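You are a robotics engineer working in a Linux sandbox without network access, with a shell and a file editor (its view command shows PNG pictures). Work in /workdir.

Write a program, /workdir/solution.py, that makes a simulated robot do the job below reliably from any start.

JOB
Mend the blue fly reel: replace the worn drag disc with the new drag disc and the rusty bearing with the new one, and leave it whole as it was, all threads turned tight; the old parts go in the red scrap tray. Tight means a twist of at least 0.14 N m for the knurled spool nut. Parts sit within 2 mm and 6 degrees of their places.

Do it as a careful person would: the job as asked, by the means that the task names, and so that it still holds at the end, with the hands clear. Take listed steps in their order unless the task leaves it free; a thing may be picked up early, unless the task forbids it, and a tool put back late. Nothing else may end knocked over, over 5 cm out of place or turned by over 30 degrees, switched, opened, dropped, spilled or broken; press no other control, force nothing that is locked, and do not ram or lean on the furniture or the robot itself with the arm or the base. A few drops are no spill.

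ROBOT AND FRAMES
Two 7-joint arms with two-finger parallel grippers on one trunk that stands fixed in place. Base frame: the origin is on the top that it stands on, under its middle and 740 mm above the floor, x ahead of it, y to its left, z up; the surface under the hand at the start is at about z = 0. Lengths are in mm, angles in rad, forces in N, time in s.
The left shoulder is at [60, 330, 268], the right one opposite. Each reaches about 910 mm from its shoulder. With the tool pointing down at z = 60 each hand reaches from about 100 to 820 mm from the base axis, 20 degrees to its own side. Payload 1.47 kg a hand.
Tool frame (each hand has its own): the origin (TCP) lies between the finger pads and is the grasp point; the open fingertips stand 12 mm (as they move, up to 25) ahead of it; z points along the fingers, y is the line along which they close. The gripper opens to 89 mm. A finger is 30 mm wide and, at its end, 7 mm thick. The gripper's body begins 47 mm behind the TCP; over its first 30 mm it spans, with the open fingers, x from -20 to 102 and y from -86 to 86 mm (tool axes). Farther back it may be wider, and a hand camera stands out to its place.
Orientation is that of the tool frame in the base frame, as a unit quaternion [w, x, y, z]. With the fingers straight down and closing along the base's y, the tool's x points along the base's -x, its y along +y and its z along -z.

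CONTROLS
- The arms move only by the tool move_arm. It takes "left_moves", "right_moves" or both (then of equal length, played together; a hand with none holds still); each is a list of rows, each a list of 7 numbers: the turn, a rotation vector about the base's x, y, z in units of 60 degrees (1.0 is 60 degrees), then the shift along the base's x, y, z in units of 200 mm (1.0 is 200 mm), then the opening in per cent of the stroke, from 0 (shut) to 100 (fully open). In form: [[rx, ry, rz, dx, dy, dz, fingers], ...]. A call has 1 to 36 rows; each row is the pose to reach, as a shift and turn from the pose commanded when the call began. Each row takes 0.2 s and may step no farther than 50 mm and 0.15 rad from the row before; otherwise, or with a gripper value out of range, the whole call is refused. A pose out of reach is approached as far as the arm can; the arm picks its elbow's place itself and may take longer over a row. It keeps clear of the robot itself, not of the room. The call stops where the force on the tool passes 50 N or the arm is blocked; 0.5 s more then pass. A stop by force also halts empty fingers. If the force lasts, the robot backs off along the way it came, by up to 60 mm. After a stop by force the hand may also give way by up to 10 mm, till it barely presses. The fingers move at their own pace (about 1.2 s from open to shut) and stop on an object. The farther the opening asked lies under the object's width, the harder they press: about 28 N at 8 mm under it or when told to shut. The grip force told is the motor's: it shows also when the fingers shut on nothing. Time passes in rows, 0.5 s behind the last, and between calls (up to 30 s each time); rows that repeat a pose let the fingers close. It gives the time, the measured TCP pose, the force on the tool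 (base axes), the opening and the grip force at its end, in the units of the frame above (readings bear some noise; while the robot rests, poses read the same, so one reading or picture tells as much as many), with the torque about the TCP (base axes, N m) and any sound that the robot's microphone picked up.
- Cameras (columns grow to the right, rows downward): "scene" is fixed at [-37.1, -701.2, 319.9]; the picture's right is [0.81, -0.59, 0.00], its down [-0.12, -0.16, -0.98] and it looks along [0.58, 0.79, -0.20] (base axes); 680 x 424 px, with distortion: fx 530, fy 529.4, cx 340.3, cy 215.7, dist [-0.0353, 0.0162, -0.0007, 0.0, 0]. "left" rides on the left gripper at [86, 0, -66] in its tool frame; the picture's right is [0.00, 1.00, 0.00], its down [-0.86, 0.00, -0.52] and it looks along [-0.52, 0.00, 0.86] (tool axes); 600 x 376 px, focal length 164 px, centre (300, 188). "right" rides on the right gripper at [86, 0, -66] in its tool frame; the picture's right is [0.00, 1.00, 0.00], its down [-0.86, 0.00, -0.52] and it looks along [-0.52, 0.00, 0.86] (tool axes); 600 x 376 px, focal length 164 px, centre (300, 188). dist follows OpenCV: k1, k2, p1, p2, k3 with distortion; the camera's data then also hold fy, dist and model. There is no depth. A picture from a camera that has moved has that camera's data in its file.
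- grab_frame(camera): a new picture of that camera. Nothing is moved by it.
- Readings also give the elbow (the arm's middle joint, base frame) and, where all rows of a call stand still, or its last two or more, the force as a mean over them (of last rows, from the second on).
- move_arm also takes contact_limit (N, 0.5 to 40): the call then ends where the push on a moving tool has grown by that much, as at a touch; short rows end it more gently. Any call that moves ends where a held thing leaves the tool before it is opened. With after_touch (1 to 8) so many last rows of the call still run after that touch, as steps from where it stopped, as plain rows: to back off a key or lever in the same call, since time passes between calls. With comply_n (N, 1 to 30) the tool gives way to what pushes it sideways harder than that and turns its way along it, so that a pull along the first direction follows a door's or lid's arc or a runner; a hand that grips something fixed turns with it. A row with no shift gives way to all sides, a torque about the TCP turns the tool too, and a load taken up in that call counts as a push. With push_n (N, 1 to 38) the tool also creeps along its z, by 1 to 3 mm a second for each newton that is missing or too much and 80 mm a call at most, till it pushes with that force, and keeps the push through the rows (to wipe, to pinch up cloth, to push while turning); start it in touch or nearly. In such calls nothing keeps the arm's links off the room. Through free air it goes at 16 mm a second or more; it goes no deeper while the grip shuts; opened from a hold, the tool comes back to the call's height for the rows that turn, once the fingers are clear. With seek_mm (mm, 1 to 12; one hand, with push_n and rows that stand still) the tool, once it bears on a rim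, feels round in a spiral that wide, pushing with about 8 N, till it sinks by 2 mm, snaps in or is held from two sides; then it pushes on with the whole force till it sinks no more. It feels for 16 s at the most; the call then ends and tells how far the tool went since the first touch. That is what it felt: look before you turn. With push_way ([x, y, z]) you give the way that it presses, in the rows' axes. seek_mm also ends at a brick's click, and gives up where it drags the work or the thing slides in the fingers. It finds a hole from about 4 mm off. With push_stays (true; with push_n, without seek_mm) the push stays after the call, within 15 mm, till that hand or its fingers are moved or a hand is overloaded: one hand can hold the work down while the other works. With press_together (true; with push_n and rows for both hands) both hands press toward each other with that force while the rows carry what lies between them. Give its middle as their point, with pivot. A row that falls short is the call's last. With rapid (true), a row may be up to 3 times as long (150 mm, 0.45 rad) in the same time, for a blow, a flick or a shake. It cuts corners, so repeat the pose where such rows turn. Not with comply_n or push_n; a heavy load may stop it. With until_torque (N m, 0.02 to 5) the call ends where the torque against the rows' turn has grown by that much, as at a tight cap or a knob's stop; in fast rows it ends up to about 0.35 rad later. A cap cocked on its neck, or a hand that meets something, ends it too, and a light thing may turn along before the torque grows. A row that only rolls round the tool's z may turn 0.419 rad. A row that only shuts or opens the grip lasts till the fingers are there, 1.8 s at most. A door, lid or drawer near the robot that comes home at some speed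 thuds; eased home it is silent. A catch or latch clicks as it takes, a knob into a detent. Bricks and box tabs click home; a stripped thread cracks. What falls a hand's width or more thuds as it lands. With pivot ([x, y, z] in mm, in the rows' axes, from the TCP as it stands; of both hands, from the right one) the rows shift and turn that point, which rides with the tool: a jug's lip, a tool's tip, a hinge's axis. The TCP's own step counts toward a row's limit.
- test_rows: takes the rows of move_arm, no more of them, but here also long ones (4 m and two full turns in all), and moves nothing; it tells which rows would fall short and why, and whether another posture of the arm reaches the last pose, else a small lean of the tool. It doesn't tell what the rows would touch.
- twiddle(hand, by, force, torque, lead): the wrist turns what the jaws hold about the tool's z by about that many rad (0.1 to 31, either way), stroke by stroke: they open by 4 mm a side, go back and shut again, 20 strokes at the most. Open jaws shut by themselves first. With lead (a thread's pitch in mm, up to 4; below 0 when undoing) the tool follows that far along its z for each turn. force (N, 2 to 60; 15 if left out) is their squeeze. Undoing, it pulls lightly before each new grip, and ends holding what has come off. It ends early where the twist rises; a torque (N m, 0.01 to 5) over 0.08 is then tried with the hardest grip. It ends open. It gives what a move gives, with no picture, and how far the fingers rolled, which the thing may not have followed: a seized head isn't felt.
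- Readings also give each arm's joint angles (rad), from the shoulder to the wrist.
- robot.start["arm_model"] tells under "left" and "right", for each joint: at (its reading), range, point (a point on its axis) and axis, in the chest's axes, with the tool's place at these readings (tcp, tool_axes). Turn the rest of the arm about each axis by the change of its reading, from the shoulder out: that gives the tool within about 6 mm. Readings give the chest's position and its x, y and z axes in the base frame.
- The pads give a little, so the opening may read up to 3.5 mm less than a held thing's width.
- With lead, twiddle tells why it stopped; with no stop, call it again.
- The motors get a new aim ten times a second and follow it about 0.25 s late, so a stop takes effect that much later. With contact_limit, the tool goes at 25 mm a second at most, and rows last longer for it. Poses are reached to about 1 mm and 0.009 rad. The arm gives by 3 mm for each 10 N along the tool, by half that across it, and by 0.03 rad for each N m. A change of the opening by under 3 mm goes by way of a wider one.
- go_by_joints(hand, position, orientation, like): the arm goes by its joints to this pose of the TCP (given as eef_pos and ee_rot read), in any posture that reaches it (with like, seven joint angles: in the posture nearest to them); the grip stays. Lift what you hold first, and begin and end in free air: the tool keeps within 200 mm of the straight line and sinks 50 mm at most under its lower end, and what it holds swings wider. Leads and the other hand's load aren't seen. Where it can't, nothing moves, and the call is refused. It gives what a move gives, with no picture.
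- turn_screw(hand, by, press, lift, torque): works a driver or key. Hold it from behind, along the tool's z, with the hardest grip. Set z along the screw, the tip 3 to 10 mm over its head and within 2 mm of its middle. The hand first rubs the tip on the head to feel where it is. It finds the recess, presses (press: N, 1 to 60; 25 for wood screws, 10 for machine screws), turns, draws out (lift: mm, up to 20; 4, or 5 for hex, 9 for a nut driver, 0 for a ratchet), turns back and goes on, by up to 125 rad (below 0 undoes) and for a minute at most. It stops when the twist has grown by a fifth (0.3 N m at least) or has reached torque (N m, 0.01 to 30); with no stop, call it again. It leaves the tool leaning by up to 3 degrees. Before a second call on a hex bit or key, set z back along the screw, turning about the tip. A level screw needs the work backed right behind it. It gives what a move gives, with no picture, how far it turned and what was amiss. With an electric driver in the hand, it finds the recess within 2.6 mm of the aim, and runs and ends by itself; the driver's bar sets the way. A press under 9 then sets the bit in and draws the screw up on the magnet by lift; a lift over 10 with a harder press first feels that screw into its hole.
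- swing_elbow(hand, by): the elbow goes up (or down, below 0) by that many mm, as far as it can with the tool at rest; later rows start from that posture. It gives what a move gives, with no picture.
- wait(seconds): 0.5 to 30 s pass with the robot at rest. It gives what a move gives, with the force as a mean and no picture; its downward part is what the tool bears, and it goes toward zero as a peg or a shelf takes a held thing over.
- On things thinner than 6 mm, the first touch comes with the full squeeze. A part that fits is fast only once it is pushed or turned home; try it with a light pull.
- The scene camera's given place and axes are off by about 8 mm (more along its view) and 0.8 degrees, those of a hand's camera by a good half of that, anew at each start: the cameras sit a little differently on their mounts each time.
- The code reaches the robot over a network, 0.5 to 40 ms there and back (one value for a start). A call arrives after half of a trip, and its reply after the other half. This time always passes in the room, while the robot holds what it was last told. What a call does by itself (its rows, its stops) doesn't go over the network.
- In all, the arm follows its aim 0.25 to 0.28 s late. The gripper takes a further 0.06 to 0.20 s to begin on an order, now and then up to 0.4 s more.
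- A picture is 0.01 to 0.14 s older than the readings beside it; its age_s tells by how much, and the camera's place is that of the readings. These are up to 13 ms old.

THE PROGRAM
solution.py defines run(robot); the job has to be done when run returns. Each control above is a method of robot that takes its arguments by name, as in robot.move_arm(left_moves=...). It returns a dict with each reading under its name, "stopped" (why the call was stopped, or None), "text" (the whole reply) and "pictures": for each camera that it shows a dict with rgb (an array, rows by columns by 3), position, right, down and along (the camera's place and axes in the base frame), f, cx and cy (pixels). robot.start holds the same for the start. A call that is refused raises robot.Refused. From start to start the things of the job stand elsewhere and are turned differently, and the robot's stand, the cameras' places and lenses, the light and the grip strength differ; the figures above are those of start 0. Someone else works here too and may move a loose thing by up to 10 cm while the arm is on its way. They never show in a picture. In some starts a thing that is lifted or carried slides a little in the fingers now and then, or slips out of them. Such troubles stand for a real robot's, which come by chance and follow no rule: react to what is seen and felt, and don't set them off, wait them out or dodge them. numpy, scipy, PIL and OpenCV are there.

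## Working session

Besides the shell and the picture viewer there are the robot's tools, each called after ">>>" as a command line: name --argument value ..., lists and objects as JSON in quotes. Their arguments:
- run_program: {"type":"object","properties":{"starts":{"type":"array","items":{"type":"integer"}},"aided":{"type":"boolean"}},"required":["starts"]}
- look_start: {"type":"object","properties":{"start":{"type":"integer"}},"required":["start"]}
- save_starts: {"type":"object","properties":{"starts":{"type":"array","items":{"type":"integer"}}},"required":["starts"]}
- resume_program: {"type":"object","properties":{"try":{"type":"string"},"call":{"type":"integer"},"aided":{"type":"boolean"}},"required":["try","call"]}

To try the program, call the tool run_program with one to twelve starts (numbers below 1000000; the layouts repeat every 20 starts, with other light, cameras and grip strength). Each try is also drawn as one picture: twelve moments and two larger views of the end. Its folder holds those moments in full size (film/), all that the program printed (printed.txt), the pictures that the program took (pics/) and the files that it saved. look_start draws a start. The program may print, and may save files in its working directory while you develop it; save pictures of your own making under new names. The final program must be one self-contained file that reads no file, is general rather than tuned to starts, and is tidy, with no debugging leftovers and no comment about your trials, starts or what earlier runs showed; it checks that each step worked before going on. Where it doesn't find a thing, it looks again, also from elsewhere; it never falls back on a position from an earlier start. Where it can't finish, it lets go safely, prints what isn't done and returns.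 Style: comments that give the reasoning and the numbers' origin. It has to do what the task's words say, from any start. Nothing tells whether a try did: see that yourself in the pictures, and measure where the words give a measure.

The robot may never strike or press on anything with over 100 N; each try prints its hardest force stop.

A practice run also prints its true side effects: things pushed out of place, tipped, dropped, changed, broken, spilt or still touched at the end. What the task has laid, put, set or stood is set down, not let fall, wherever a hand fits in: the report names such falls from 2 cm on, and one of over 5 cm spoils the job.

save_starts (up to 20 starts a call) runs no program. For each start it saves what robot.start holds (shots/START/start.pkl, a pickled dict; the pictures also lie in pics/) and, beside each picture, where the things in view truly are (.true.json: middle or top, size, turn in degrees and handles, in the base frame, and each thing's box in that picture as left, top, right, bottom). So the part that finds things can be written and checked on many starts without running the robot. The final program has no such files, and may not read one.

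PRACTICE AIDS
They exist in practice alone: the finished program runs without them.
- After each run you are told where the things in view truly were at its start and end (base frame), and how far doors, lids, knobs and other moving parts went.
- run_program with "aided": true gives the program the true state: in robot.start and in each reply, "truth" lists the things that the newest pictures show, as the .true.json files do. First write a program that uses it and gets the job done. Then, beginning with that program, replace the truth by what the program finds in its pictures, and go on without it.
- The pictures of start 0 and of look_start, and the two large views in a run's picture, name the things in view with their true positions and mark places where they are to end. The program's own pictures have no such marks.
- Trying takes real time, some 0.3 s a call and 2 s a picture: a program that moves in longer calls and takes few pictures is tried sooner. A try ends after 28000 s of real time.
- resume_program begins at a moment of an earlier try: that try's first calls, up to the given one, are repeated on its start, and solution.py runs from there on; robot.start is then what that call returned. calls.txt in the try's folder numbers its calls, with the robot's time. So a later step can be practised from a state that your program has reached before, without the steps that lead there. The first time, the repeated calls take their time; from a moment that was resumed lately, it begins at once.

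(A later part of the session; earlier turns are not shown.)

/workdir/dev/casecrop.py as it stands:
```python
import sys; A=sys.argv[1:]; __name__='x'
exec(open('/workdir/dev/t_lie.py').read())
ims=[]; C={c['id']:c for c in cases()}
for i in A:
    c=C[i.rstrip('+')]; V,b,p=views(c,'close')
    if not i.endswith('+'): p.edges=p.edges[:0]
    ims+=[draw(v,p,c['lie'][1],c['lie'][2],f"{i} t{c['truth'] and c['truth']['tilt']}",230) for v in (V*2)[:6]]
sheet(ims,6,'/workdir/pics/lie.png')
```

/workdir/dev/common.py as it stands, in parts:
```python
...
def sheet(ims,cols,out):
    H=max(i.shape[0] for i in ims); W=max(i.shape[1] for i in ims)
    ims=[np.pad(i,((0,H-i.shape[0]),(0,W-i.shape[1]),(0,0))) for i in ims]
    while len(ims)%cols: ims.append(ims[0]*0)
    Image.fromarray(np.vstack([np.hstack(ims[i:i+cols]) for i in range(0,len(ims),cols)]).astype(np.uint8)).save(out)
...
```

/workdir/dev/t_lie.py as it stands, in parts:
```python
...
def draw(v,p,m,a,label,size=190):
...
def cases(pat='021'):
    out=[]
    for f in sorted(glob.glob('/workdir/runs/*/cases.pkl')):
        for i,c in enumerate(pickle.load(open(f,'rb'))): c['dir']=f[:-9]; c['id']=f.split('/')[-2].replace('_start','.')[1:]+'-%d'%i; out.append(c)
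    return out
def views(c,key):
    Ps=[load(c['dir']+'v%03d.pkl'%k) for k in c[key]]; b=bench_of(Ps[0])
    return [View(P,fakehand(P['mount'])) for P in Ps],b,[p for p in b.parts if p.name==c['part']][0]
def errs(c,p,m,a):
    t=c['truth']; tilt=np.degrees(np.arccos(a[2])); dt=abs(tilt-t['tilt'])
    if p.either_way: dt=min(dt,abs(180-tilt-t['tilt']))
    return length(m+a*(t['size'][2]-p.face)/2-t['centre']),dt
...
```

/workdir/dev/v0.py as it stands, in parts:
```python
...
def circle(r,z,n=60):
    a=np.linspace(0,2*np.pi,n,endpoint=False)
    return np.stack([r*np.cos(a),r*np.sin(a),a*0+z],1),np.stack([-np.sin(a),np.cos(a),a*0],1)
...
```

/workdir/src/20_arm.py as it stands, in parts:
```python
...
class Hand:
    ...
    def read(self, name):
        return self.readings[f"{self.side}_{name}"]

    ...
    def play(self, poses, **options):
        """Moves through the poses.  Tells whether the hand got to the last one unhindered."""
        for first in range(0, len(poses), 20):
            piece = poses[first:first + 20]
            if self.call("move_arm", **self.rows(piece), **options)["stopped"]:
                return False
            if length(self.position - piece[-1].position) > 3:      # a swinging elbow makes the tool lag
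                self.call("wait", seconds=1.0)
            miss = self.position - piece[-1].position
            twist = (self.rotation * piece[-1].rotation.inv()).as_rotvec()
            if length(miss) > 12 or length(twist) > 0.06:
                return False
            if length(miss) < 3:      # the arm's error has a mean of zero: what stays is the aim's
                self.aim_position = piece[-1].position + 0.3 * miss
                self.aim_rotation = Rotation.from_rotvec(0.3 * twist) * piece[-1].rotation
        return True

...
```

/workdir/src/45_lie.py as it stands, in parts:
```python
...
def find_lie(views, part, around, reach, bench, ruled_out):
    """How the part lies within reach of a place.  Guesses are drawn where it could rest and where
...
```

>>> run_program --starts '[111,112,113,114,115,116,117,119,122,126,127,138]' --aided true

```text
start 111: the program ran to its end; ended at 2043 s after 1177 calls; force stops 0; side effects: none; picture: runs/024_start111/film.png
truly, at the start (base frame, mm): new drag disc middle [351.0, -136.0, 5.0], turned -100.0 degrees; new bearing middle [228.0, -153.0, 4.0], turned -62.0 degrees; reel spool middle [248.0, 50.0, 52.0], turned -90.0 degrees; knurled spool nut middle [248.0, 50.0, 72.0], turned -90.0 degrees; red scrap tray top [348.0, 350.0, 4.0], turned -93.0 degrees; reel leaflet middle [531.0, 12.0, 133.0], turned -86.0 degrees; scrap tray middle [348.0, 350.0, 11.0], turned -93.0 degrees
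truly, at the end (base frame, mm): new drag disc middle [351.0, -136.0, 5.0], turned -100.0 degrees; clutch plate middle [210.0, -90.0, 6.0], turned 140.0 degrees; new bearing middle [228.0, -153.0, 4.0], turned -62.0 degrees; reel spool middle [311.0, 210.0, 24.0], turned -104.0 degrees; knurled spool nut middle [281.0, -89.0, 6.0], turned -30.0 degrees; worn drag disc middle [340.0, 335.0, 9.0], turned -100.0 degrees; rusty bearing middle [350.0, 385.0, 8.0], turned -28.0 degrees; red scrap tray top [348.0, 351.0, 4.0], turned -93.0 degrees
Trying again: the spool has left the fingers.
Trying again: the rusty bearing has left the fingers.
Trying again: the clutch plate has left the fingers.
Trying again: the worn drag disc has left the fingers.
Trying again: the fingers did not close on the worn drag disc.
Trying again: the worn drag disc does not show in the tray.
Trying again: the worn drag disc does not stay in view.
Trying again: the worn drag disc does not show in the tray.
Trying again: the worn drag disc does not show in the tray.
Trying again: the worn drag disc does not show in the tray.
Stopped: no attempt with the worn drag disc worked. Not done: scrap the worn drag disc, fit the new drag disc, fit the clutch plate, fit the new bearing, fit the spool, tighten the spool nut, turn back the spool.

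start 112: the program ran to its end; ended at 2903 s after 1769 calls; force stops 0; side effects: none; picture: runs/024_start112/film.png
truly, at the start (base frame, mm): new drag disc middle [199.0, -222.0, 5.0], turned -25.0 degrees; new bearing middle [347.0, -189.0, 4.0], turned 65.0 degrees; reel spool middle [248.0, -50.0, 52.0], turned -90.0 degrees; knurled spool nut middle [248.0, -50.0, 72.0], turned -90.0 degrees; red scrap tray top [348.0, 250.0, 4.0], turned -93.0 degrees; reel leaflet middle [554.0, -131.0, 133.0], turned -91.0 degrees; scrap tray middle [348.0, 250.0, 11.0], turned -93.0 degrees
truly, at the end (base frame, mm): new drag disc middle [199.0, -222.0, 5.0], turned -25.0 degrees; clutch plate middle [279.0, -191.0, 6.0], turned -84.0 degrees; new bearing middle [363.0, -198.0, 4.0], turned 55.0 degrees; reel spool middle [250.0, 109.0, 24.0], turned 146.0 degrees; knurled spool nut middle [150.0, 82.0, 6.0], turned -46.0 degrees; worn drag disc middle [339.0, 94.0, 5.0], turned -152.0 degrees; rusty bearing middle [345.0, 218.0, 8.0], turned -54.0 degrees; red scrap tray top [348.0, 250.0, 4.0], turned -93.0 degrees
Trying again: the spool has left the fingers.
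Trying again: the rusty bearing has left the fingers.
Trying again: the clutch plate has left the fingers.
Trying again: the worn drag disc has left the fingers.
Trying again: the worn drag disc does not stay in view.
Trying again: the worn drag disc does not stay in view.
Trying again: the worn drag disc does not stay in view.
Trying again: the worn drag disc does not show on the table.
Trying again: the worn drag disc does not show on the table.
Trying again: the worn drag disc does not show on the table.
Stopped: no attempt with the worn drag disc worked. Not done: scrap the worn drag disc, fit the new drag disc, fit the clutch plate, fit the new bearing, fit the spool, tighten the spool nut, turn back the spool.

start 113: the program ran to its end; ended at 833 s after 1883 calls; force stops 0; side effects: none; picture: runs/024_start113/film.png
truly, at the start (base frame, mm): new drag disc middle [212.0, -322.0, 5.0], turned 73.0 degrees; new bearing middle [165.0, -64.0, 4.0], turned -71.0 degrees; reel spool middle [248.0, -150.0, 52.0], turned -90.0 degrees; knurled spool nut middle [248.0, -150.0, 72.0], turned -90.0 degrees; red scrap tray top [348.0, 150.0, 4.0], turned -93.0 degrees; reel oil bottle middle [578.0, -670.0, 48.0], turned -90.0 degrees; reel leaflet middle [513.0, -190.0, 133.0], turned -80.0 degrees; reel cleaner bottle middle [598.0, -760.0, 70.0], turned -90.0 degrees; scrap tray middle [348.0, 150.0, 11.0], turned -93.0 degrees
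truly, at the end (base frame, mm): new drag disc middle [248.0, -150.0, 30.0], turned 90.0 degrees; clutch plate middle [121.0, -144.0, 6.0], turned 164.0 degrees; new bearing middle [231.0, -126.0, 35.0], turned -157.0 degrees; reel spool middle [250.0, 9.0, 24.0], turned -90.0 degrees; knurled spool nut middle [160.0, -10.0, 6.0], turned -75.0 degrees; worn drag disc middle [353.0, 168.0, 9.0], turned -45.0 degrees; rusty bearing middle [346.0, 116.0, 8.0], turned 0.0 degrees; red scrap tray top [348.0, 150.0, 4.0], turned -93.0 degrees; scrap tray middle [348.0, 150.0, 11.0], turned -93.0 degrees; reel leaflet middle [513.0, -190.0, 133.0], turned -80.0 degrees
Trying again: the new bearing has left the fingers.
Trying again: the clutch plate has left the fingers.
Trying again: the left hand cannot get to [419. 298.].
Trying again: the left hand cannot get to [419. 298.].
Trying again: the left hand cannot get to [419. 298.].
Trying again: the left hand cannot get to [419. 298.].
Trying again: the left hand cannot get to [419. 298.].
Trying again: the left hand cannot get to [419. 298.].
Stopped: no attempt with the clutch plate worked. Not done: fit the new bearing, fit the spool, tighten the spool nut, turn back the spool.
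The hand could not be cleared: the left hand cannot get to [419. 298.].

start 114: the program ran to its end; ended at 940 s after 1303 calls; force stops 0; side effects: none; picture: runs/024_start114/film.png
truly, at the start (base frame, mm): new drag disc middle [224.0, -193.0, 5.0], turned -60.0 degrees; new bearing middle [315.0, -126.0, 4.0], turned 175.0 degrees; reel spool middle [248.0, 0.0, 52.0], turned -90.0 degrees; knurled spool nut middle [248.0, 0.0, 72.0], turned -90.0 degrees; red scrap tray top [348.0, 300.0, 4.0], turned -93.0 degrees; scrap tray middle [348.0, 300.0, 11.0], turned -93.0 degrees; reel leaflet middle [526.0, -29.0, 133.0], turned -96.0 degrees
truly, at the end (base frame, mm): new drag disc middle [224.0, -193.0, 5.0], turned -60.0 degrees; clutch plate middle [319.0, -202.0, 6.0], turned 137.0 degrees; new bearing middle [315.0, -126.0, 4.0], turned 175.0 degrees; reel spool middle [269.0, 160.0, 24.0], turned -90.0 degrees; knurled spool nut middle [260.0, -130.0, 6.0], turned -76.0 degrees; worn drag disc middle [248.0, 0.0, 30.0], turned -90.0 degrees; rusty bearing middle [347.0, 267.0, 8.0], turned -76.0 degrees; red scrap tray top [348.0, 300.0, 4.0], turned -93.0 degrees; reel leaflet middle [526.0, -29.0, 133.0], turned -96.0 degrees
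Trying again: the clutch plate has left the fingers.
Trying again: the fingers met something on their way down.
Trying again: the fingers met something on their way down.
Trying again: the left hand cannot get to [419. 298.].
Trying again: the left hand cannot get to [419. 298.].
Trying again: the left hand cannot get to [419. 298.].
Trying again: the left hand cannot get to [419. 298.].
Stopped: no attempt with the clutch plate worked. Not done: take off the clutch plate, scrap the worn drag disc, fit the new drag disc, fit the clutch plate, fit the new bearing, fit the spool, tighten the spool nut, turn back the spool.
The hand could not be cleared: the left hand cannot get to [419. 298.].

start 115: the program ran to its end; ended at 2819 s after 1402 calls; force stops 0; side effects: none; picture: runs/024_start115/film.png
truly, at the start (base frame, mm): new drag disc middle [420.0, -309.0, 5.0], turned -50.0 degrees; new bearing middle [450.0, -232.0, 4.0], turned 90.0 degrees; reel spool middle [298.0, -100.0, 52.0], turned -90.0 degrees; knurled spool nut middle [298.0, -100.0, 72.0], turned -90.0 degrees; red scrap tray top [398.0, 200.0, 4.0], turned -93.0 degrees; reel leaflet middle [596.0, -151.0, 133.0], turned -88.0 degrees; scrap tray middle [398.0, 200.0, 11.0], turned -93.0 degrees
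truly, at the end (base frame, mm): new drag disc middle [298.0, -100.0, 30.0], turned 0.0 degrees; clutch plate middle [298.0, -100.0, 40.0], turned -99.0 degrees; new bearing middle [274.0, -46.0, 23.0], turned 24.0 degrees; reel spool middle [160.0, -71.0, 24.0], turned -109.0 degrees; knurled spool nut middle [299.0, 40.0, 6.0], turned -1.0 degrees; worn drag disc middle [400.0, 216.0, 9.0], turned -30.0 degrees; rusty bearing middle [398.0, 166.0, 8.0], turned -165.0 degrees; red scrap tray top [398.0, 200.0, 4.0], turned -93.0 degrees
Trying again: the spool has left the fingers.
Trying again: the clutch plate has left the fingers.
Trying again: the new bearing has left the fingers.
Trying again: the right hand cannot get at the new bearing.
Trying again: the fingers did not close on the new bearing.
Trying again: the fingers did not close on the new bearing.
Trying again: the fingers did not close on the new bearing.
Trying again: the fingers did not close on the new bearing.
Trying again: the fingers did not close on the new bearing.
Stopped: no attempt with the new bearing worked. Not done: fit the new bearing, fit the spool, tighten the spool nut, turn back the spool.

start 116: the program ran to its end; ended at 842 s after 366 calls; force stops 0; side effects: none; picture: runs/024_start116/film.png
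truly, at the start (base frame, mm): new drag disc middle [259.0, -218.0, 5.0], turned 1.0 degrees; new bearing middle [447.0, -222.0, 4.0], turned 113.0 degrees; reel spool middle [298.0, -50.0, 52.0], turned -90.0 degrees; knurled spool nut middle [298.0, -50.0, 72.0], turned -90.0 degrees; red scrap tray top [398.0, 250.0, 4.0], turned -93.0 degrees; scrap tray middle [398.0, 250.0, 11.0], turned -93.0 degrees; reel leaflet middle [606.0, -21.0, 133.0], turned -88.0 degrees
truly, at the end (base frame, mm): new drag disc middle [259.0, -218.0, 5.0], turned 1.0 degrees; new bearing middle [447.0, -222.0, 4.0], turned 113.0 degrees; reel spool middle [298.0, -50.0, 71.0], turned -92.0 degrees; knurled spool nut middle [304.0, 84.0, 6.0], turned -43.0 degrees; red scrap tray top [398.0, 250.0, 4.0], turned -93.0 degrees
Trying again: the spool nut has left the fingers.
Trying again: the spool has left the fingers.
Trying again: the fingers met something on their way down.
Trying again: the fingers met something on their way down.
Trying again: the fingers met something on their way down.
Trying again: the fingers met something on their way down.
Trying again: the fingers met something on their way down.
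Trying again: the fingers met something on their way down.
Stopped: no attempt with the spool worked. Not done: take off the spool, scrap the rusty bearing, take off the clutch plate, scrap the worn drag disc, fit the new drag disc, fit the clutch plate, fit the new bearing, fit the spool, tighten the spool nut, turn back the spool.

start 117: the program ran to its end; ended at 2268 s after 1342 calls; force stops 0; side effects: none; picture: runs/024_start117/film.png
truly, at the start (base frame, mm): new drag disc middle [197.0, -275.0, 5.0], turned 155.0 degrees; new bearing middle [304.0, -104.0, 4.0], turned -131.0 degrees; reel spool middle [298.0, 50.0, 52.0], turned -90.0 degrees; knurled spool nut middle [298.0, 50.0, 72.0], turned -90.0 degrees; red scrap tray top [398.0, 350.0, 4.0], turned -93.0 degrees; reel leaflet middle [570.0, 16.0, 133.0], turned -80.0 degrees; scrap tray middle [398.0, 350.0, 11.0], turned -93.0 degrees
truly, at the end (base frame, mm): new drag disc middle [197.0, -275.0, 5.0], turned 155.0 degrees; clutch plate middle [176.0, -66.0, 6.0], turned 138.0 degrees; new bearing middle [304.0, -104.0, 4.0], turned -131.0 degrees; reel spool middle [162.0, 53.0, 24.0], turned -99.0 degrees; knurled spool nut middle [300.0, 189.0, 6.0], turned -13.0 degrees; worn drag disc middle [401.0, 367.0, 9.0], turned -28.0 degrees; rusty bearing middle [397.0, 315.0, 8.0], turned 28.0 degrees; red scrap tray top [398.0, 350.0, 4.0], turned -93.0 degrees
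Trying again: the spool has left the fingers.
Trying again: the rusty bearing has left the fingers.
Trying again: the clutch plate has left the fingers.
Trying again: the fingers met something on their way down.
Trying again: the worn drag disc has left the fingers.
Trying again: the worn drag disc does not show in the tray.
Trying again: the worn drag disc does not stay in view.
Trying again: the worn drag disc does not stay in view.
Trying again: the worn drag disc does not stay in view.
Trying again: the worn drag disc does not stay in view.
Trying again: the worn drag disc does not stay in view.
Stopped: no attempt with the worn drag disc worked. Not done: scrap the worn drag disc, fit the new drag disc, fit the clutch plate, fit the new bearing, fit the spool, tighten the spool nut, turn back the spool.

start 119: the program ran to its end; ended at 1307 s after 736 calls; force stops 0; side effects: none; picture: runs/024_start119/film.png
truly, at the start (base frame, mm): new drag disc middle [292.0, -300.0, 5.0], turned -70.0 degrees; new bearing middle [154.0, -187.0, 4.0], turned -7.0 degrees; reel spool middle [248.0, -150.0, 52.0], turned -90.0 degrees; knurled spool nut middle [248.0, -150.0, 72.0], turned -90.0 degrees; red scrap tray top [348.0, 150.0, 4.0], turned -93.0 degrees; reel leaflet middle [524.0, -126.0, 133.0], turned -92.0 degrees; scrap tray middle [348.0, 150.0, 11.0], turned -93.0 degrees
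truly, at the end (base frame, mm): new drag disc middle [292.0, -300.0, 5.0], turned -70.0 degrees; clutch plate middle [149.0, -18.0, 6.0], turned 145.0 degrees; new bearing middle [154.0, -187.0, 4.0], turned -7.0 degrees; reel spool middle [243.0, 0.0, 24.0], turned -94.0 degrees; worn drag disc middle [248.0, -150.0, 30.0], turned -90.0 degrees; rusty bearing middle [264.0, -182.0, 29.0], turned -23.0 degrees; red scrap tray top [348.0, 150.0, 4.0], turned -93.0 degrees; reel leaflet middle [524.0, -126.0, 133.0], turned -92.0 degrees; scrap tray middle [348.0, 150.0, 11.0], turned -93.0 degrees
Trying again: the spool nut has left the fingers.
Trying again: the spool has left the fingers.
Trying again: the rusty bearing has left the fingers.
Trying again: the clutch plate has left the fingers.
CRASH urn _insist1(self,step,part)
  File "solution.py", line 1808, in _insist
    _S['step']=[i for i,(_,s,p) in enumerate(_steps0(self)) if s==step and p is part][0]; _dump(self)
               ~~~~~~~~~~~~~~~~~~~~~~~~~~~~~~~~~~~~~~~~~~~~~~~~~~~~~~~~~~~~~~~~~~~~~~^^^
IndexError: list index out of range

start 122: the program ran to its end; ended at 1233 s after 604 calls; force stops 0; side effects: none; picture: runs/024_start122/film.png
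truly, at the start (base frame, mm): new drag disc middle [197.0, -309.0, 5.0], turned -26.0 degrees; new bearing middle [12.0, -176.0, 4.0], turned -146.0 degrees; reel spool middle [198.0, -100.0, 52.0], turned -90.0 degrees; knurled spool nut middle [198.0, -100.0, 72.0], turned -90.0 degrees; red scrap tray top [298.0, 200.0, 4.0], turned -93.0 degrees; reel oil bottle middle [528.0, -620.0, 48.0], turned -90.0 degrees; reel leaflet middle [479.0, -121.0, 133.0], turned -93.0 degrees; reel cleaner bottle middle [548.0, -710.0, 70.0], turned -90.0 degrees
truly, at the end (base frame, mm): new drag disc middle [349.0, -80.0, 5.0], turned -86.0 degrees; clutch plate middle [280.0, -250.0, 6.0], turned -90.0 degrees; new bearing middle [12.0, -176.0, 4.0], turned -146.0 degrees; reel spool middle [220.0, 51.0, 24.0], turned -90.0 degrees; knurled spool nut middle [300.0, 40.0, 6.0], turned -1.0 degrees; worn drag disc middle [298.0, 218.0, 9.0], turned -5.0 degrees; rusty bearing middle [297.0, 165.0, 8.0], turned -180.0 degrees; red scrap tray top [298.0, 200.0, 4.0], turned -93.0 degrees
Trying again: the worn drag disc has left the fingers.
Trying again: the new drag disc sits 10 mm off in the fingers.
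Trying again: the new drag disc sits 10 mm off in the fingers.
Trying again: the new drag disc sits 11 mm off in the fingers.
Trying again: the new drag disc sits 9 mm off in the fingers.
Trying again: the new drag disc sits 10 mm off in the fingers.
Trying again: the new drag disc sits 9 mm off in the fingers.
Trying again: the new drag disc sits 8 mm off in the fingers.
Stopped: no attempt with the new drag disc worked. Not done: fit the new drag disc, fit the clutch plate, fit the new bearing, fit the spool, tighten the spool nut, turn back the spool.

start 126: the program ran to its end; ended at 2135 s after 1112 calls; force stops 0; side effects: none; picture: runs/024_start126/film.png
truly, at the start (base frame, mm): new drag disc middle [154.0, -232.0, 5.0], turned -149.0 degrees; new bearing middle [258.0, -230.0, 4.0], turned -36.0 degrees; reel spool middle [148.0, -50.0, 52.0], turned -90.0 degrees; knurled spool nut middle [148.0, -50.0, 72.0], turned -90.0 degrees; red scrap tray top [248.0, 250.0, 4.0], turned -93.0 degrees; reel leaflet middle [401.0, -140.0, 133.0], turned -92.0 degrees; reel oil bottle middle [478.0, -570.0, 48.0], turned -90.0 degrees; reel cleaner bottle middle [498.0, -660.0, 70.0], turned -90.0 degrees; scrap tray middle [248.0, 250.0, 11.0], turned -93.0 degrees
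truly, at the end (base frame, mm): new drag disc middle [154.0, -232.0, 5.0], turned -149.0 degrees; clutch plate middle [441.0, 187.0, 6.0], turned -143.0 degrees; new bearing middle [258.0, -230.0, 4.0], turned -36.0 degrees; reel spool middle [210.0, 99.0, 24.0], turned -90.0 degrees; knurled spool nut middle [361.0, 190.0, 6.0], turned -47.0 degrees; worn drag disc middle [360.0, 270.0, 5.0], turned 177.0 degrees; rusty bearing middle [244.0, 215.0, 8.0], turned 126.0 degrees; red scrap tray top [248.0, 250.0, 4.0], turned -93.0 degrees; reel leaflet middle [401.0, -140.0, 133.0], turned -92.0 degrees
Trying again: the rusty bearing has left the fingers.
Trying again: the clutch plate has left the fingers.
Trying again: the worn drag disc has left the fingers.
Trying again: the worn drag disc does not stay in view.
Trying again: the fingers met something on their way down.
Trying again: the fingers met something on their way down.
Trying again: the worn drag disc does not show on the table.
Trying again: the worn drag disc does not show on the table.
Trying again: the worn drag disc does not show on the table.
Stopped: no attempt with the worn drag disc worked. Not done: scrap the worn drag disc, fit the new drag disc, fit the clutch plate, fit the new bearing, fit the spool, tighten the spool nut, turn back the spool.

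start 127: the program ran to its end; ended at 2016 s after 949 calls; force stops 0; side effects: none; picture: runs/024_start127/film.png
truly, at the start (base frame, mm): new drag disc middle [692.0, -156.0, 5.0], turned -63.0 degrees; new bearing middle [682.0, 201.0, 4.0], turned 44.0 degrees; reel spool middle [500.0, 48.0, 52.0], turned 0.0 degrees; knurled spool nut middle [500.0, 48.0, 72.0], turned 0.0 degrees; red scrap tray top [200.0, 148.0, 4.0], turned -3.0 degrees; reel leaflet middle [529.0, 353.0, 133.0], turned -2.0 degrees; scrap tray middle [200.0, 148.0, 11.0], turned -3.0 degrees
truly, at the end (base frame, mm): new drag disc middle [500.0, 47.0, 30.0], turned -90.0 degrees; clutch plate middle [500.0, 48.0, 40.0], turned 0.0 degrees; new bearing middle [500.0, 48.0, 49.0], turned 45.0 degrees; reel spool middle [500.0, 47.0, 52.0], turned 0.0 degrees; knurled spool nut middle [500.0, 48.0, 72.0], turned 69.0 degrees; worn drag disc middle [184.0, 150.0, 9.0], turned 0.0 degrees; rusty bearing middle [233.0, 148.0, 8.0], turned 90.0 degrees; red scrap tray top [200.0, 148.0, 4.0], turned -3.0 degrees; reel leaflet middle [529.0, 353.0, 133.0], turned -2.0 degrees
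Trying again: the new drag disc sits 5 mm off in the fingers.
Trying again: the new bearing has left the fingers.
Trying again: the spool has left the fingers.
Trying again: the spool nut has left the fingers.
The reel is mended and the old parts are in the tray.

start 138: the program ran to its end; ended at 1281 s after 693 calls; force stops 0; side effects: none; picture: runs/024_start138/film.png
truly, at the start (base frame, mm): new drag disc middle [30.0, -135.0, 5.0], turned 3.0 degrees; new bearing middle [215.0, -99.0, 4.0], turned -77.0 degrees; reel spool middle [198.0, 50.0, 52.0], turned -90.0 degrees; knurled spool nut middle [198.0, 50.0, 72.0], turned -90.0 degrees; red scrap tray top [298.0, 350.0, 4.0], turned -93.0 degrees; reel leaflet middle [446.0, -48.0, 133.0], turned -101.0 degrees; scrap tray middle [298.0, 350.0, 11.0], turned -93.0 degrees
truly, at the end (base frame, mm): 
Trying again: the worn drag disc has left the fingers.
Trying again: the worn drag disc does not show on the table.
Trying again: the worn drag disc does not show on the table.
Trying again: the worn drag disc does not show on the table.
Trying again: the worn drag disc does not show on the table.
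Trying again: the worn drag disc does not show on the table.
Trying again: the worn drag disc does not show on the table.
Stopped: no attempt with the worn drag disc worked. Not done: scrap the worn drag disc, fit the new drag disc, fit the clutch plate, fit the new bearing, fit the spool, tighten the spool nut, turn back the spool.
```

```bash
cd /workdir; dev/rl 024.113 024.114 024.116 | cut -c1-140 | grep -v "cannot get to" | head -48; dev/rl 024.115 | sed -n '/DROP new bearing/,$p' | grep -v " n1 " | cut -c1-140 | head -24
```

```text
== 024.113
225 DROP new bearing at d=46 ('-> d=29',[231,-126,35],[23,48],'tilt',130)
252  L 0 n6 m 0.33 [231.2,-125.9,35.2] tilt 51 dir 125 TRUE [231,-126,35] t130 err 0.4
271 DROP clutch plate at d=49 ('-> d=90',[166,-111,7],[-3,17],'tilt',173)
271 !! lay_aside ('the clutch plate has left the fingers')
298  L 1 n6 m 0.73 [164.9,-110.2,10.2] tilt 173 dir 7 TRUE [166,-111,7] t173 err 1.5
302 GRIP #0 m 134 (best 134) [152.9,-111.7,25.2] h7 rel 85 lean 66 -> -44 w47 clear 2.4
482  L 2 n1 m 0.67 [119.9,-143.3,0.4] tilt 1 dir -131 TRUE [121,-144,6] t0 err 1.9
== 024.114
141 DROP clutch plate at d=34 ('-> d=24',[255,-23,45],[13,77],'tilt',117)
141 !! lay_aside ('the clutch plate has left the fingers')
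168  L 0 n6 m 0.31 [255.8,-26.1,46.1] tilt 118 dir 106 TRUE [255,-23,45] t117 err 1
172 GRIP #0 m 109 (best 109) [253.4,-17.7,83.6] h-164 rel -103 lean 0 -> 0 w3 clear 1.5
175 !! salvage ('met something on their way down')
202  L 1 n6 m 0.28 [255.6,-25.7,46.8] tilt 117 dir 105 TRUE [255,-23,45] t117 err 1
206  L 2 n1 m 0.19 [228.9,-174.7,34.8] tilt 176 dir 88 TRUE [255,-23,45] t117 err 154.3
211  L 3 n1 m 0.13 [411.9,26.1,65] tilt 44 dir -18 TRUE [255,-23,45] t117 err 168.3
215  L 4 n1 m 0.19 [251.4,5.3,69.8] tilt 159 dir 17 TRUE [255,-23,45] t117 err 35.6
219  L 5 n1 m 0.16 [337.6,16.8,37.3] tilt 101 dir 1 TRUE [255,-23,45] t117 err 95.8
223  L 6 n1 m 0.27 [351.2,16.8,46.3] tilt 125 dir 3 TRUE [255,-23,45] t117 err 107.4
229  L 7 n1 m 0.61 [405.5,704.5,81.5] tilt 72 dir 91 TRUE [255,-23,45] t117 err 747.7
235  L 8 n1 m 0.19 [227.6,-182.2,31.7] tilt 169 dir -79 TRUE [255,-23,45] t117 err 163.2
239  L 9 n1 m 0.27 [556.6,-486.5,63.5] tilt 110 dir 3 TRUE [255,-23,45] t117 err 555.2
243  L 10 n1 m 0.17 [240.3,-182.8,25.7] tilt 175 dir -134 TRUE [255,-23,45] t117 err 162.5
248  L 11 n1 m 0.22 [539.7,-537,101] tilt 116 dir 96 TRUE [255,-23,45] t117 err 586.6
261  L 12 n2 m 0.20 [360.5,710.1,61.3] tilt 79 dir 82 TRUE [255,-23,45] t117 err 745
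284  L 13 n4 m 0.09 [581.4,-507.3,32.6] tilt 92 dir 35 TRUE [255,-23,45] t117 err 584.1
312  L 14 n6 m 0.05 [332.7,-17.1,11] tilt 100 dir -1 TRUE [255,-23,45] t117 err 89.1
320  L 15 n1 m 0.25 [553.7,-554.7,75.9] tilt 110 dir -8 None
354  L 16 n6 m 0.06 [224.8,-191.5,10.4] tilt 8 dir 14 TRUE [255,-23,45] t117 err 173.6
357 GRIP #0 m 109 (best 109) [253.4,-17.7,84.5] h15 rel 76 lean 0 -> 0 w3 clear 2.5
360 !! salvage ('met something on their way down')
388  L 17 n6 m 0.29 [255.9,-26.3,45.6] tilt 118 dir 106 TRUE [255,-23,45] t117 err 1.4
391 GRIP #0 m 96 (best 96) [250.9,-8.5,62.9] h106 rel 166 lean -10 -> 66 w47 clear 1.2
== 024.116
65 DROP spool nut at d=26 ('-> d=36',[313,-16,71],[54,89],'tilt',59)
65 !! lay_aside ('the spool nut has left the fingers')
93  L 0 n6 m 0.31 [312.9,-15.4,70] tilt 58 dir -34 TRUE [313,-16,71] t59 err 1
96 GRIP #0 m 166 (best 166) [318.6,-21.9,85.4] h131 rel 81 lean 60 -> 2 w28 clear 2.4
137  L 1 n6 m 0.59 [304.1,84.6,5.5] tilt 3 dir 101 TRUE [304,84,6] t0 err 0.7
162 DROP spool at d=14 ('-> d=1',[298,-50,70],[31,110],'tilt',16)
162 !! lay_aside ('the spool has left the fingers')
188  L 2 n6 m 0.93 [301.2,-49.2,60.7] tilt 16 dir -166 TRUE [298,-50,70] t16 err 0.6
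193 GRIP #0 m 164 (best 164) [296.9,-50.2,102.8] h-166 rel -108 lean -20 -> -4 w25 clear 11
196 !! salvage ('met something on their way down')
224  L 3 n6 m 0.79 [301.1,-49.7,61.6] tilt 16 dir -173 TRUE [298,-50,70] t16 err 1.2
227 GRIP #0 m 164 (best 164) [296.8,-50.2,103.7] h7 rel 65 lean 20 -> 4 w25 clear 10.9
230 !! salvage ('met something on their way down')
405 DROP new bearing at d=56 ('-> d=59',[274,-46,23],[9,37],'tilt',90)
432  L 4 n6 m 0.20 [244.1,-115.3,26.1] tilt 111 dir -3 TRUE [274,-46,23] t90 err 75.5
462  L 5 n6 m 0.24 [252.6,-123.3,27.7] tilt 73 dir -153 TRUE [274,-46,23] t90 err 80.5
531  L 15 n6 m 0.24 [254.3,-119.1,34.7] tilt 107 dir 23 TRUE [274,-46,23] t90 err 76.5
543  L 16 n2 m 0.19 [682.6,104.1,42.8] tilt 56 dir 16 TRUE [274,-46,23] t90 err 435.9
558  L 17 n2 m 0.47 [498.8,-175,12.8] tilt 123 dir -175 TRUE [274,-46,23] t90 err 259.2
584  L 19 n3 m 0.37 [514.4,-308.3,-0.1] tilt 55 dir -0 TRUE [274,-46,23] t90 err 356.6
592 !! salvage ('the right hand cannot get at the new bearing')
681  L 31 n6 m 0.23 [252.2,-121.9,28.6] tilt 74 dir -153 TRUE [274,-46,23] t90 err 79.3
713  L 34 n4 m 0.20 [97.5,-387.3,11] tilt 58 dir 115 TRUE [274,-46,23] t90 err 384.4
727 GRIP #0 m 132 (best 132) [229.1,-133.5,43] h27 rel 96 lean 30 -> -44 w22 clear 3.3
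734 !! salvage ('did not close on the new bearing')
763  L 36 n6 m 0.20 [203.5,-54.9,12.4] tilt 54 dir -155 TRUE [274,-46,23] t90 err 72
791  L 37 n6 m 0.21 [211.2,-89,20.8] tilt 87 dir 164 TRUE [274,-46,23] t90 err 76.2
844  L 47 n2 m 0.20 [682.2,168.1,54.8] tilt 51 dir -7 TRUE [274,-46,23] t90 err 462.2
866 GRIP #0 m 144 (best 144) [485.7,-342.2,34.6] h-178 rel -176 lean -20 -> -44 w22 clear 5
871 !! salvage ('did not close on the new bearing')
888  L 50 n3 m 0.34 [503.7,-322.7,19.1] tilt 70 dir -6 TRUE [274,-46,23] t90 err 359.7
938  L 60 n2 m 0.23 [684.4,166.2,53.2] tilt 128 dir 173 TRUE [274,-46,23] t90 err 462.9
966  L 61 n6 m 0.17 [209.3,-58,20.2] tilt 56 dir -164 TRUE [274,-46,23] t90 err 66
994  L 62 n6 m 0.24 [213.3,-76.6,19.9] tilt 78 dir 175 TRUE [274,-46,23] t90 err 68.2
1018  L 63 n4 m 0.14 [638.3,-373.7,20.1] tilt 129 dir -87 TRUE [274,-46,23] t90 err 490.1
1040  L 64 n4 m 0.25 [504.9,-339.7,21] tilt 75 dir -6 TRUE [274,-46,23] t90 err 373.7
1057  L 65 n3 m 0.33 [504.1,-318.3,17.8] tilt 70 dir -3 TRUE [274,-46,23] t90 err 356.7
```

```bash
cd /workdir; python - <<'E'
import cv2,numpy as np
a=cv2.imread('runs/024_start122/map.png'); a=cv2.resize(a,None,fx=2,fy=2,interpolation=cv2.INTER_NEAREST)
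def px(x,y): return (int(2*(300-(y+750)/5)),int(2*(300-(x+400)/5)))
for p in ((349,-80),(479,-121),(198,-100)): cv2.circle(a,px(*p),4,(255,255,255),-1)
import glob
b=cv2.imread(sorted(glob.glob('runs/024_start122/film/*'))[-1]); b=cv2.resize(b,(int(b.shape[1]*602/b.shape[0]),602))
cv2.imwrite('pics/m.png',np.hstack([a,b]))
E
```

```text
(no output)
```

View /workdir/pics/m.png

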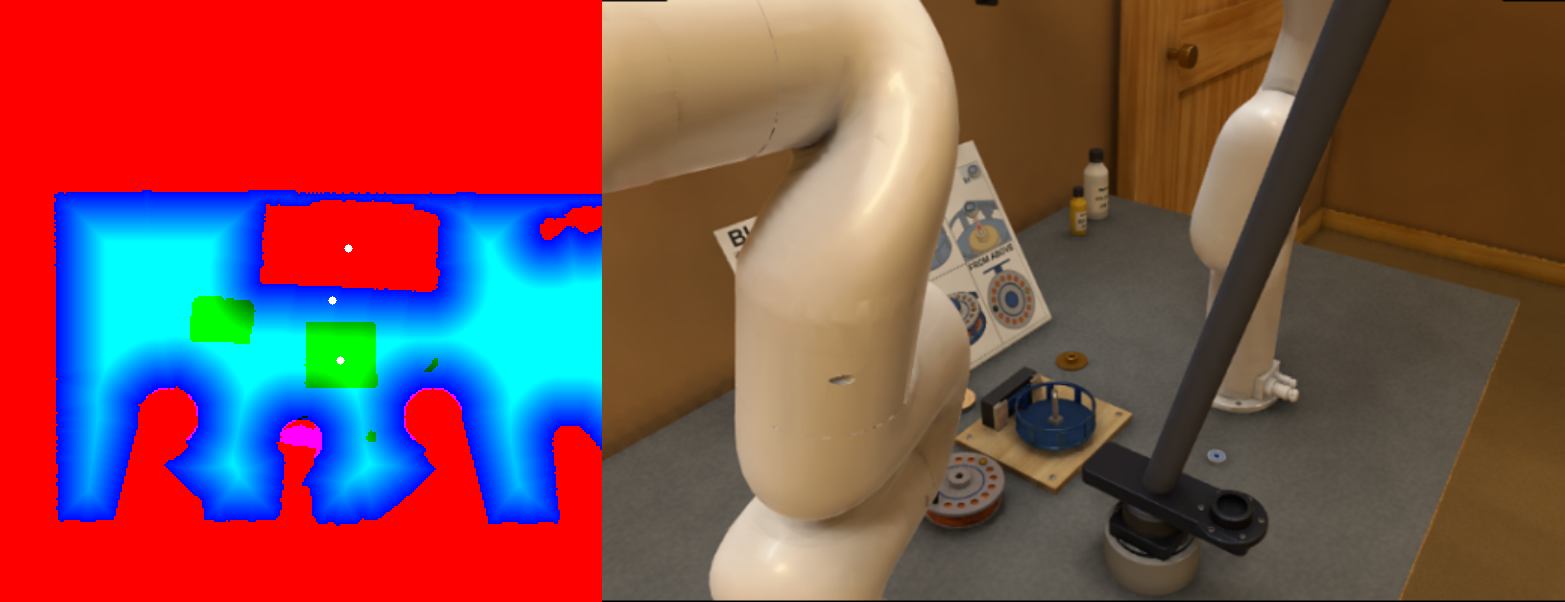

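```bash
cd /workdir; dev/seg 024_start113 312 325 200 | tail -12; dev/seg 024_start113 475 490 200 | tail -9; echo; dev/seg 024_start114 398 420 200 | tail -9; dev/sg 024_start116 193 196 150; dev/sg 024_start114 172 175 150; python dev/casecrop.py 24.116-2 24.114-0; python - <<'E'
import sys; __name__='x'; sys.argv=['']
exec(open('/workdir/dev/t_lie.py').read())
ims=[]; C={c['id']:c for c in cases()}
for i in ('24.116-2','24.114-0','24.115-4','24.115-36'):
    c=C[i]; V,b,p=views(c,'close'); p.edges=p.edges[:0]
    ims+=[draw(v,p,np.array(c['truth']['centre']),c['lie'][2],i,200) for v in (V*2)[:6]]
sheet(ims,6,'/workdir/pics/lie.png')
E
```

```text
[312 681]   . l n4 [120.5, -140, 50.9] h-168 F [0.1, 1.2, 0.1] g 47.3 el [11, 149, 499] j [1.9, 0.5, -0.2, -0.7] 
[313 682]   . l n2 contact=4 [120.4, -139.5, 41.4] h-169 F [0.4, 0.6, -0.4] g 47.3 el [9, 142, 496] j [1.9, 0.5, -0.2, -0.7] 
[314 685]   . l n20 contact=3 [120.2, -140.3, 30.5] h-169 F [0.2, 0.8, 0.4] g 47.3 el [11, 136, 490] j [1.8, 0.6, -0.1, -0.7] STOP 10: contact; the commanded pose now lies on the row's line, as far al
[315 686]   . l n1 [120.2, -140.3, 30.5] h-169 F [-0.1, 1, 0.6] g 55.3 el [11, 136, 490] j [1.8, 0.6, -0.1, -0.7] 
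[316 688]   . l n5 contact=10 [89.7, -146.2, 63.4] h-169 F [0, 0.5, 0.3] g 55.3 el [22, 144, 495] j [1.8, 0.5, 0, -0.7] 
[317 691]   . l n5 contact=20 [89.1, -145, 112.5] h-169 F [0.2, -0.3, -0.4] g 55.3 el [26, 167, 516] j [1.7, 0.4, 0.1, -0.7] 
[318 692]   . l n1 contact=20 [88.4, -144.4, 121.2] h-168 F [0.3, 0.2, 0.9] g 55.3 el [28, 172, 515] j [1.7, 0.4, 0.1, -0.7] 
[319 693]   . l n1 [88.4, -144.5, 121.1] h-169 F [-0.1, 1.2, -0.4] g 89.0 el [28, 172, 515] j [1.8, 0.4, 0.1, -0.7] 
     test x6 meet the other arm;  another posture)
     test x2 meet the other arm;  no clear posture
     test x4 meet the other arm;  another posture)
[482 704] LIE clutch plate case 2 n1 at [136, -137] merit 0.67 [119.9, -143.3, 0.4] tilt 1 dir -131 TRUE [121, -144, 6] t0 err 1.9 cpu 3
     test x2 meet the other arm;  no clear posture
     test x6 meet the other arm;  another posture)

     test x14 meet the other arm;  another posture)
     test x3 the arm is stretched;  no clear posture)
[416 865]   . l n20 contact=6 [300.7, -153.9, 134.2] h19 F [-0.3, -0.1, -0.8] g 46.7 el [132, 204, 528] j [1, 0.3, 0.1, 1.5] 
[417 872]   . l n17 contact=6 [310.1, -199, 59.9] h-7 F [0, 0, 0.2] g 46.7 el [34, 110, 462] j [1.8, 0.7, -0.4, 2.5] 
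[418 873]   . l n2 contact=4 [309, -199.7, 50.5] h-7 F [-0.8, -0.2, 0] g 46.7 el [32, 100, 459] j [1.8, 0.7, -0.4, 2.5] 
[419 876]   . l n20 contact=3 [309, -200.3, 38.5] h-7 F [-0.3, 0, -0.8] g 46.7 el [31, 95, 451] j [1.8, 0.8, -0.4, 2.5] STOP 11: contact; the commanded pose now lies on the row's line, as far along as
[420 877]   . l n1 [309.2, -200.5, 38.8] h-7 F [0.1, 0.1, -0.3] g 54.7 el [31, 95, 451] j [1.8, 0.8, -0.4, 2.5] 
[193 485]   . l n1 [297.4, -50.1, 155.9] h-166 F [0.2, 0.5, 1.7] g 38.9  
[193 485] GRIP #0 merit 164 (best 164) [296.9, -50.2, 102.8] h-166 rel -108 lean -20 -> -4 w25 clear 11.0
[194 486]   . l n1 [296.7, -51.1, 156.1] h-166 F [0, 0.4, 1.3] g 38.9  
[195 488]   . l n8 contact=6 [297, -50.4, 117] h-166 F [0.2, 0.4, 0.6] g 38.9  
[196 489]   . l n3 contact=6 [295.7, -50, 110.9] h-166 F [-0.4, 0.3, -0.1] g 38.9  STOP 3: contact; the commanded pose now lies on the row's line, as 
[196 489] !! salvage Setback('the fingers met something on their way down')
[196 489] !! retrieve Setback('the fingers met something on their way down')
[196 489] !! recover Setback('the fingers met something on their way down')
[196 489] RECOVER left spool
[196 489] RETRIEVE left spool
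[172 461]   . l n1 [253.6, -18.2, 116.9] h-164 F [-0.4, -0.3, 0.2] g 13.0  
[172 461] GRIP #0 merit 109 (best 109) [253.4, -17.7, 83.6] h-164 rel -103 lean 0 -> 0 w3 clear 1.5
[173 461]   . l n1 [254, -16.6, 116.8] h-164 F [-0.1, 0.9, -0.3] g 13.0  
[174 463]   . l n4 contact=6 [253.3, -17.7, 97.5] h-164 F [0.4, -0.2, -0.3] g 13.0  
[175 464]   . l n3 contact=6 [253.6, -18.1, 91.3] h-164 F [0.6, 0.7, -0.5] g 13.0  STOP 3: contact; the commanded pose now lies on the row's line, as 
[175 464] !! salvage Setback('the fingers met something on their way down')
[175 464] !! retrieve Setback('the fingers met something on their way down')
[175 464] !! recover Setback('the fingers met something on their way down')
[175 464] RECOVER left clutch plate
```

View /workdir/pics/lie.png

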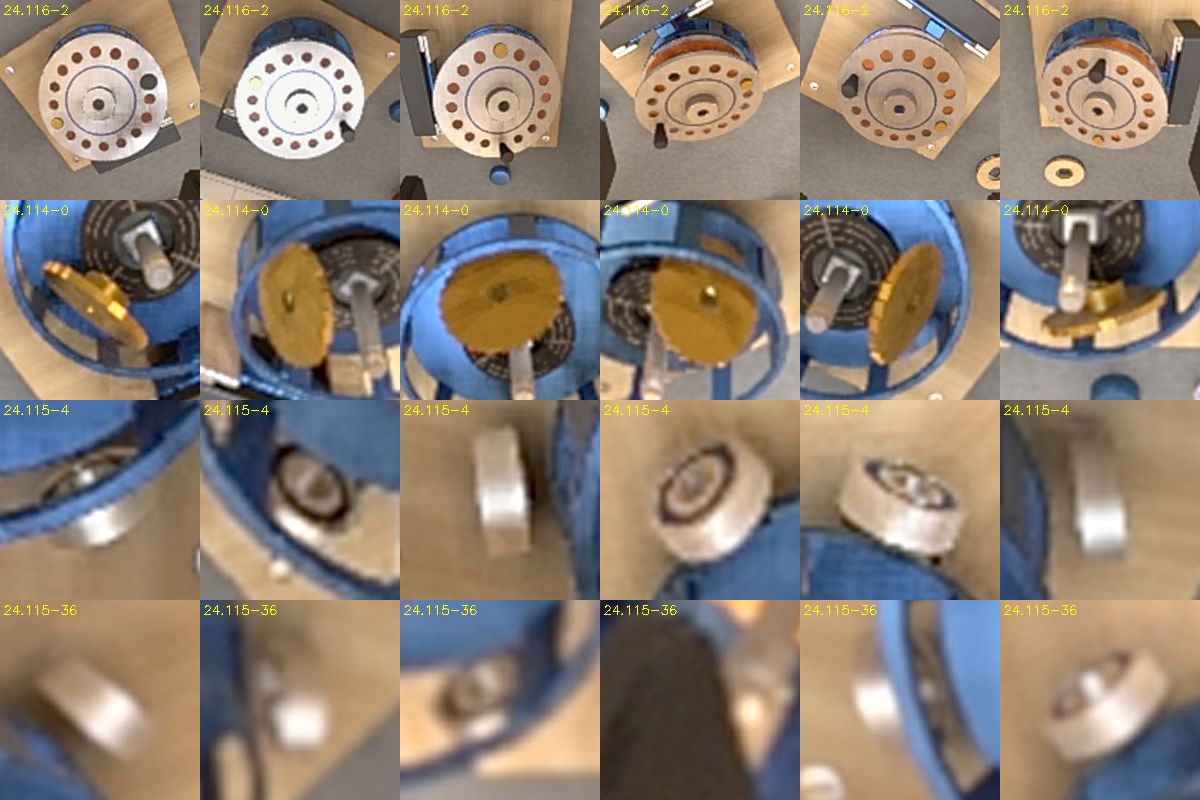

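```bash
cd /workdir; grep -A4 "GRIP #" runs/024_start116/log.txt | grep "GRIP\|stopped" | tail -12 | sed -E 's/el \[.*//; s/move_arm//' | cut -c1-130;  grep -A4 "GRIP #" runs/024_start117/log.txt | grep -B1 "stopped" | sed -E 's/el \[.*//; s/move_arm//' | cut -c1-130; dev/rl 024.111 024.117 024.126 | grep -B2 "salvage" | cut -c1-130
cat > dev/t_true.py <<'E'
import sys; A=sys.argv[1:]; __name__='x'
exec(open('/workdir/dev/t_lie.py').read())
C={c['id']:c for c in cases()}
for i in A:
    c=C[i]; V,b,p=views(c,'close'); t=np.array(c['truth']['centre'])
    l=find_lie(V,p,t[:2],4,b,[]); l2=find_lie(V,p,c['around'],c['reach'],b,[])
    print(i,'near truth %.2f e%.1f/%.0f'%(l.merit,*errs(c,p,*l[1:])),'| wide %.2f e%.1f/%.0f'%(l2.merit,*errs(c,p,*l2[1:])),np.round(l2.middle))
E
OMP_NUM_THREADS=1 python dev/t_true.py 24.115-4 24.115-5
```

```text
[193 485] GRIP #0 merit 164 (best 164) [296.9, -50.2, 102.8] h-166 rel -108 lean -20 -> -4 w25 clear 11.0
[196 489]   .  l left_mo=3 contact=6 [295.7, -50.0, 110.9] h-166 F [-0.4, 0.3, -0.1] g 38.9 
[227 550] GRIP #0 merit 164 (best 164) [296.8, -50.2, 103.7] h7 rel 65 lean 20 -> 4 w25 clear 10.9
[230 554]   .  l left_mo=3 contact=6 [296.1, -50.0, 111.6] h6 F [-0.5, 0.4, 0.7] g 39.3 
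[261 621] GRIP #0 merit 154 (best 154) [327.6, -73.5, 78.4] h-128 rel -71 lean -10 -> 2 w20 clear 1.2
[263 625]   .  l left_mo=14 contact=6 [327.9, -73.7, 104.6] h-128 F [-0.2, 0.2, 1.0] g 26.4 
[294 687] GRIP #0 merit 154 (best 154) [334.9, -40.8, 79.0] h-76 rel -22 lean 0 -> 0 w20 clear 0.9
[296 690]   .  l left_mo=13 contact=6 [334.7, -40.6, 105.5] h-76 F [0.4, 0.9, 0.7] g 30.0 
[327 747] GRIP #0 merit 149 (best 149) [335.1, -42.5, 78.6] h101 rel 155 lean 0 -> 0 w20 clear 0.7
[329 751]   .  l left_mo=14 contact=6 [334.3, -42.7, 105.1] h101 F [-0.7, 0.5, 0.9] g 30.1 
[361 814] GRIP #0 merit 153 (best 153) [333.6, -62.1, 78.1] h74 rel 129 lean 10 -> 2 w20 clear 0.7
[363 818]   .  l left_mo=13 contact=6 [333.6, -62.0, 106.3] h74 F [0.1, -0.1, -0.9] g 25.3 
[312 664]   .  l left_mo=9 contact=6 [284.8, 28.7, 75.5] h-124 F [0.7, 1.9, 1.1] g 24.8 
[313 665]   .  l left_mo=3 contact=6 [284.7, 28.3, 75.6] h-124 F [-0.2, 0.3, 1.2] g 24.5 
510  L 18 n6 m 0.46 [237.3,77.2,44.3] tilt 43 dir -68 TRUE [238,77,45] t137 err 0.8
514 GRIP #0 m 78 (best 78) [248,50.4,55.4] h-68 rel -12 lean -40 -> 2 w50 clear 1.5
520 !! salvage ('did not close on the worn drag disc')
--
306  L 4 n6 m 0.49 [283.3,25.9,45.5] tilt 152 dir -124 TRUE [282,24,42] t152 err 0.3
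310 GRIP #0 m 49 (best 49) [284.8,28.1,61.2] h-124 rel -71 lean -30 -> 66 w19 clear 0.4
313 !! salvage ('met something on their way down')
24.115-4 near truth 0.27 e1.0/4 | wide 0.20 e75.5/21 [ 244. -115.   26.]
24.115-5 near truth 0.19 e2.0/3 | wide 0.24 e80.5/17 [ 253. -123.   28.]
```

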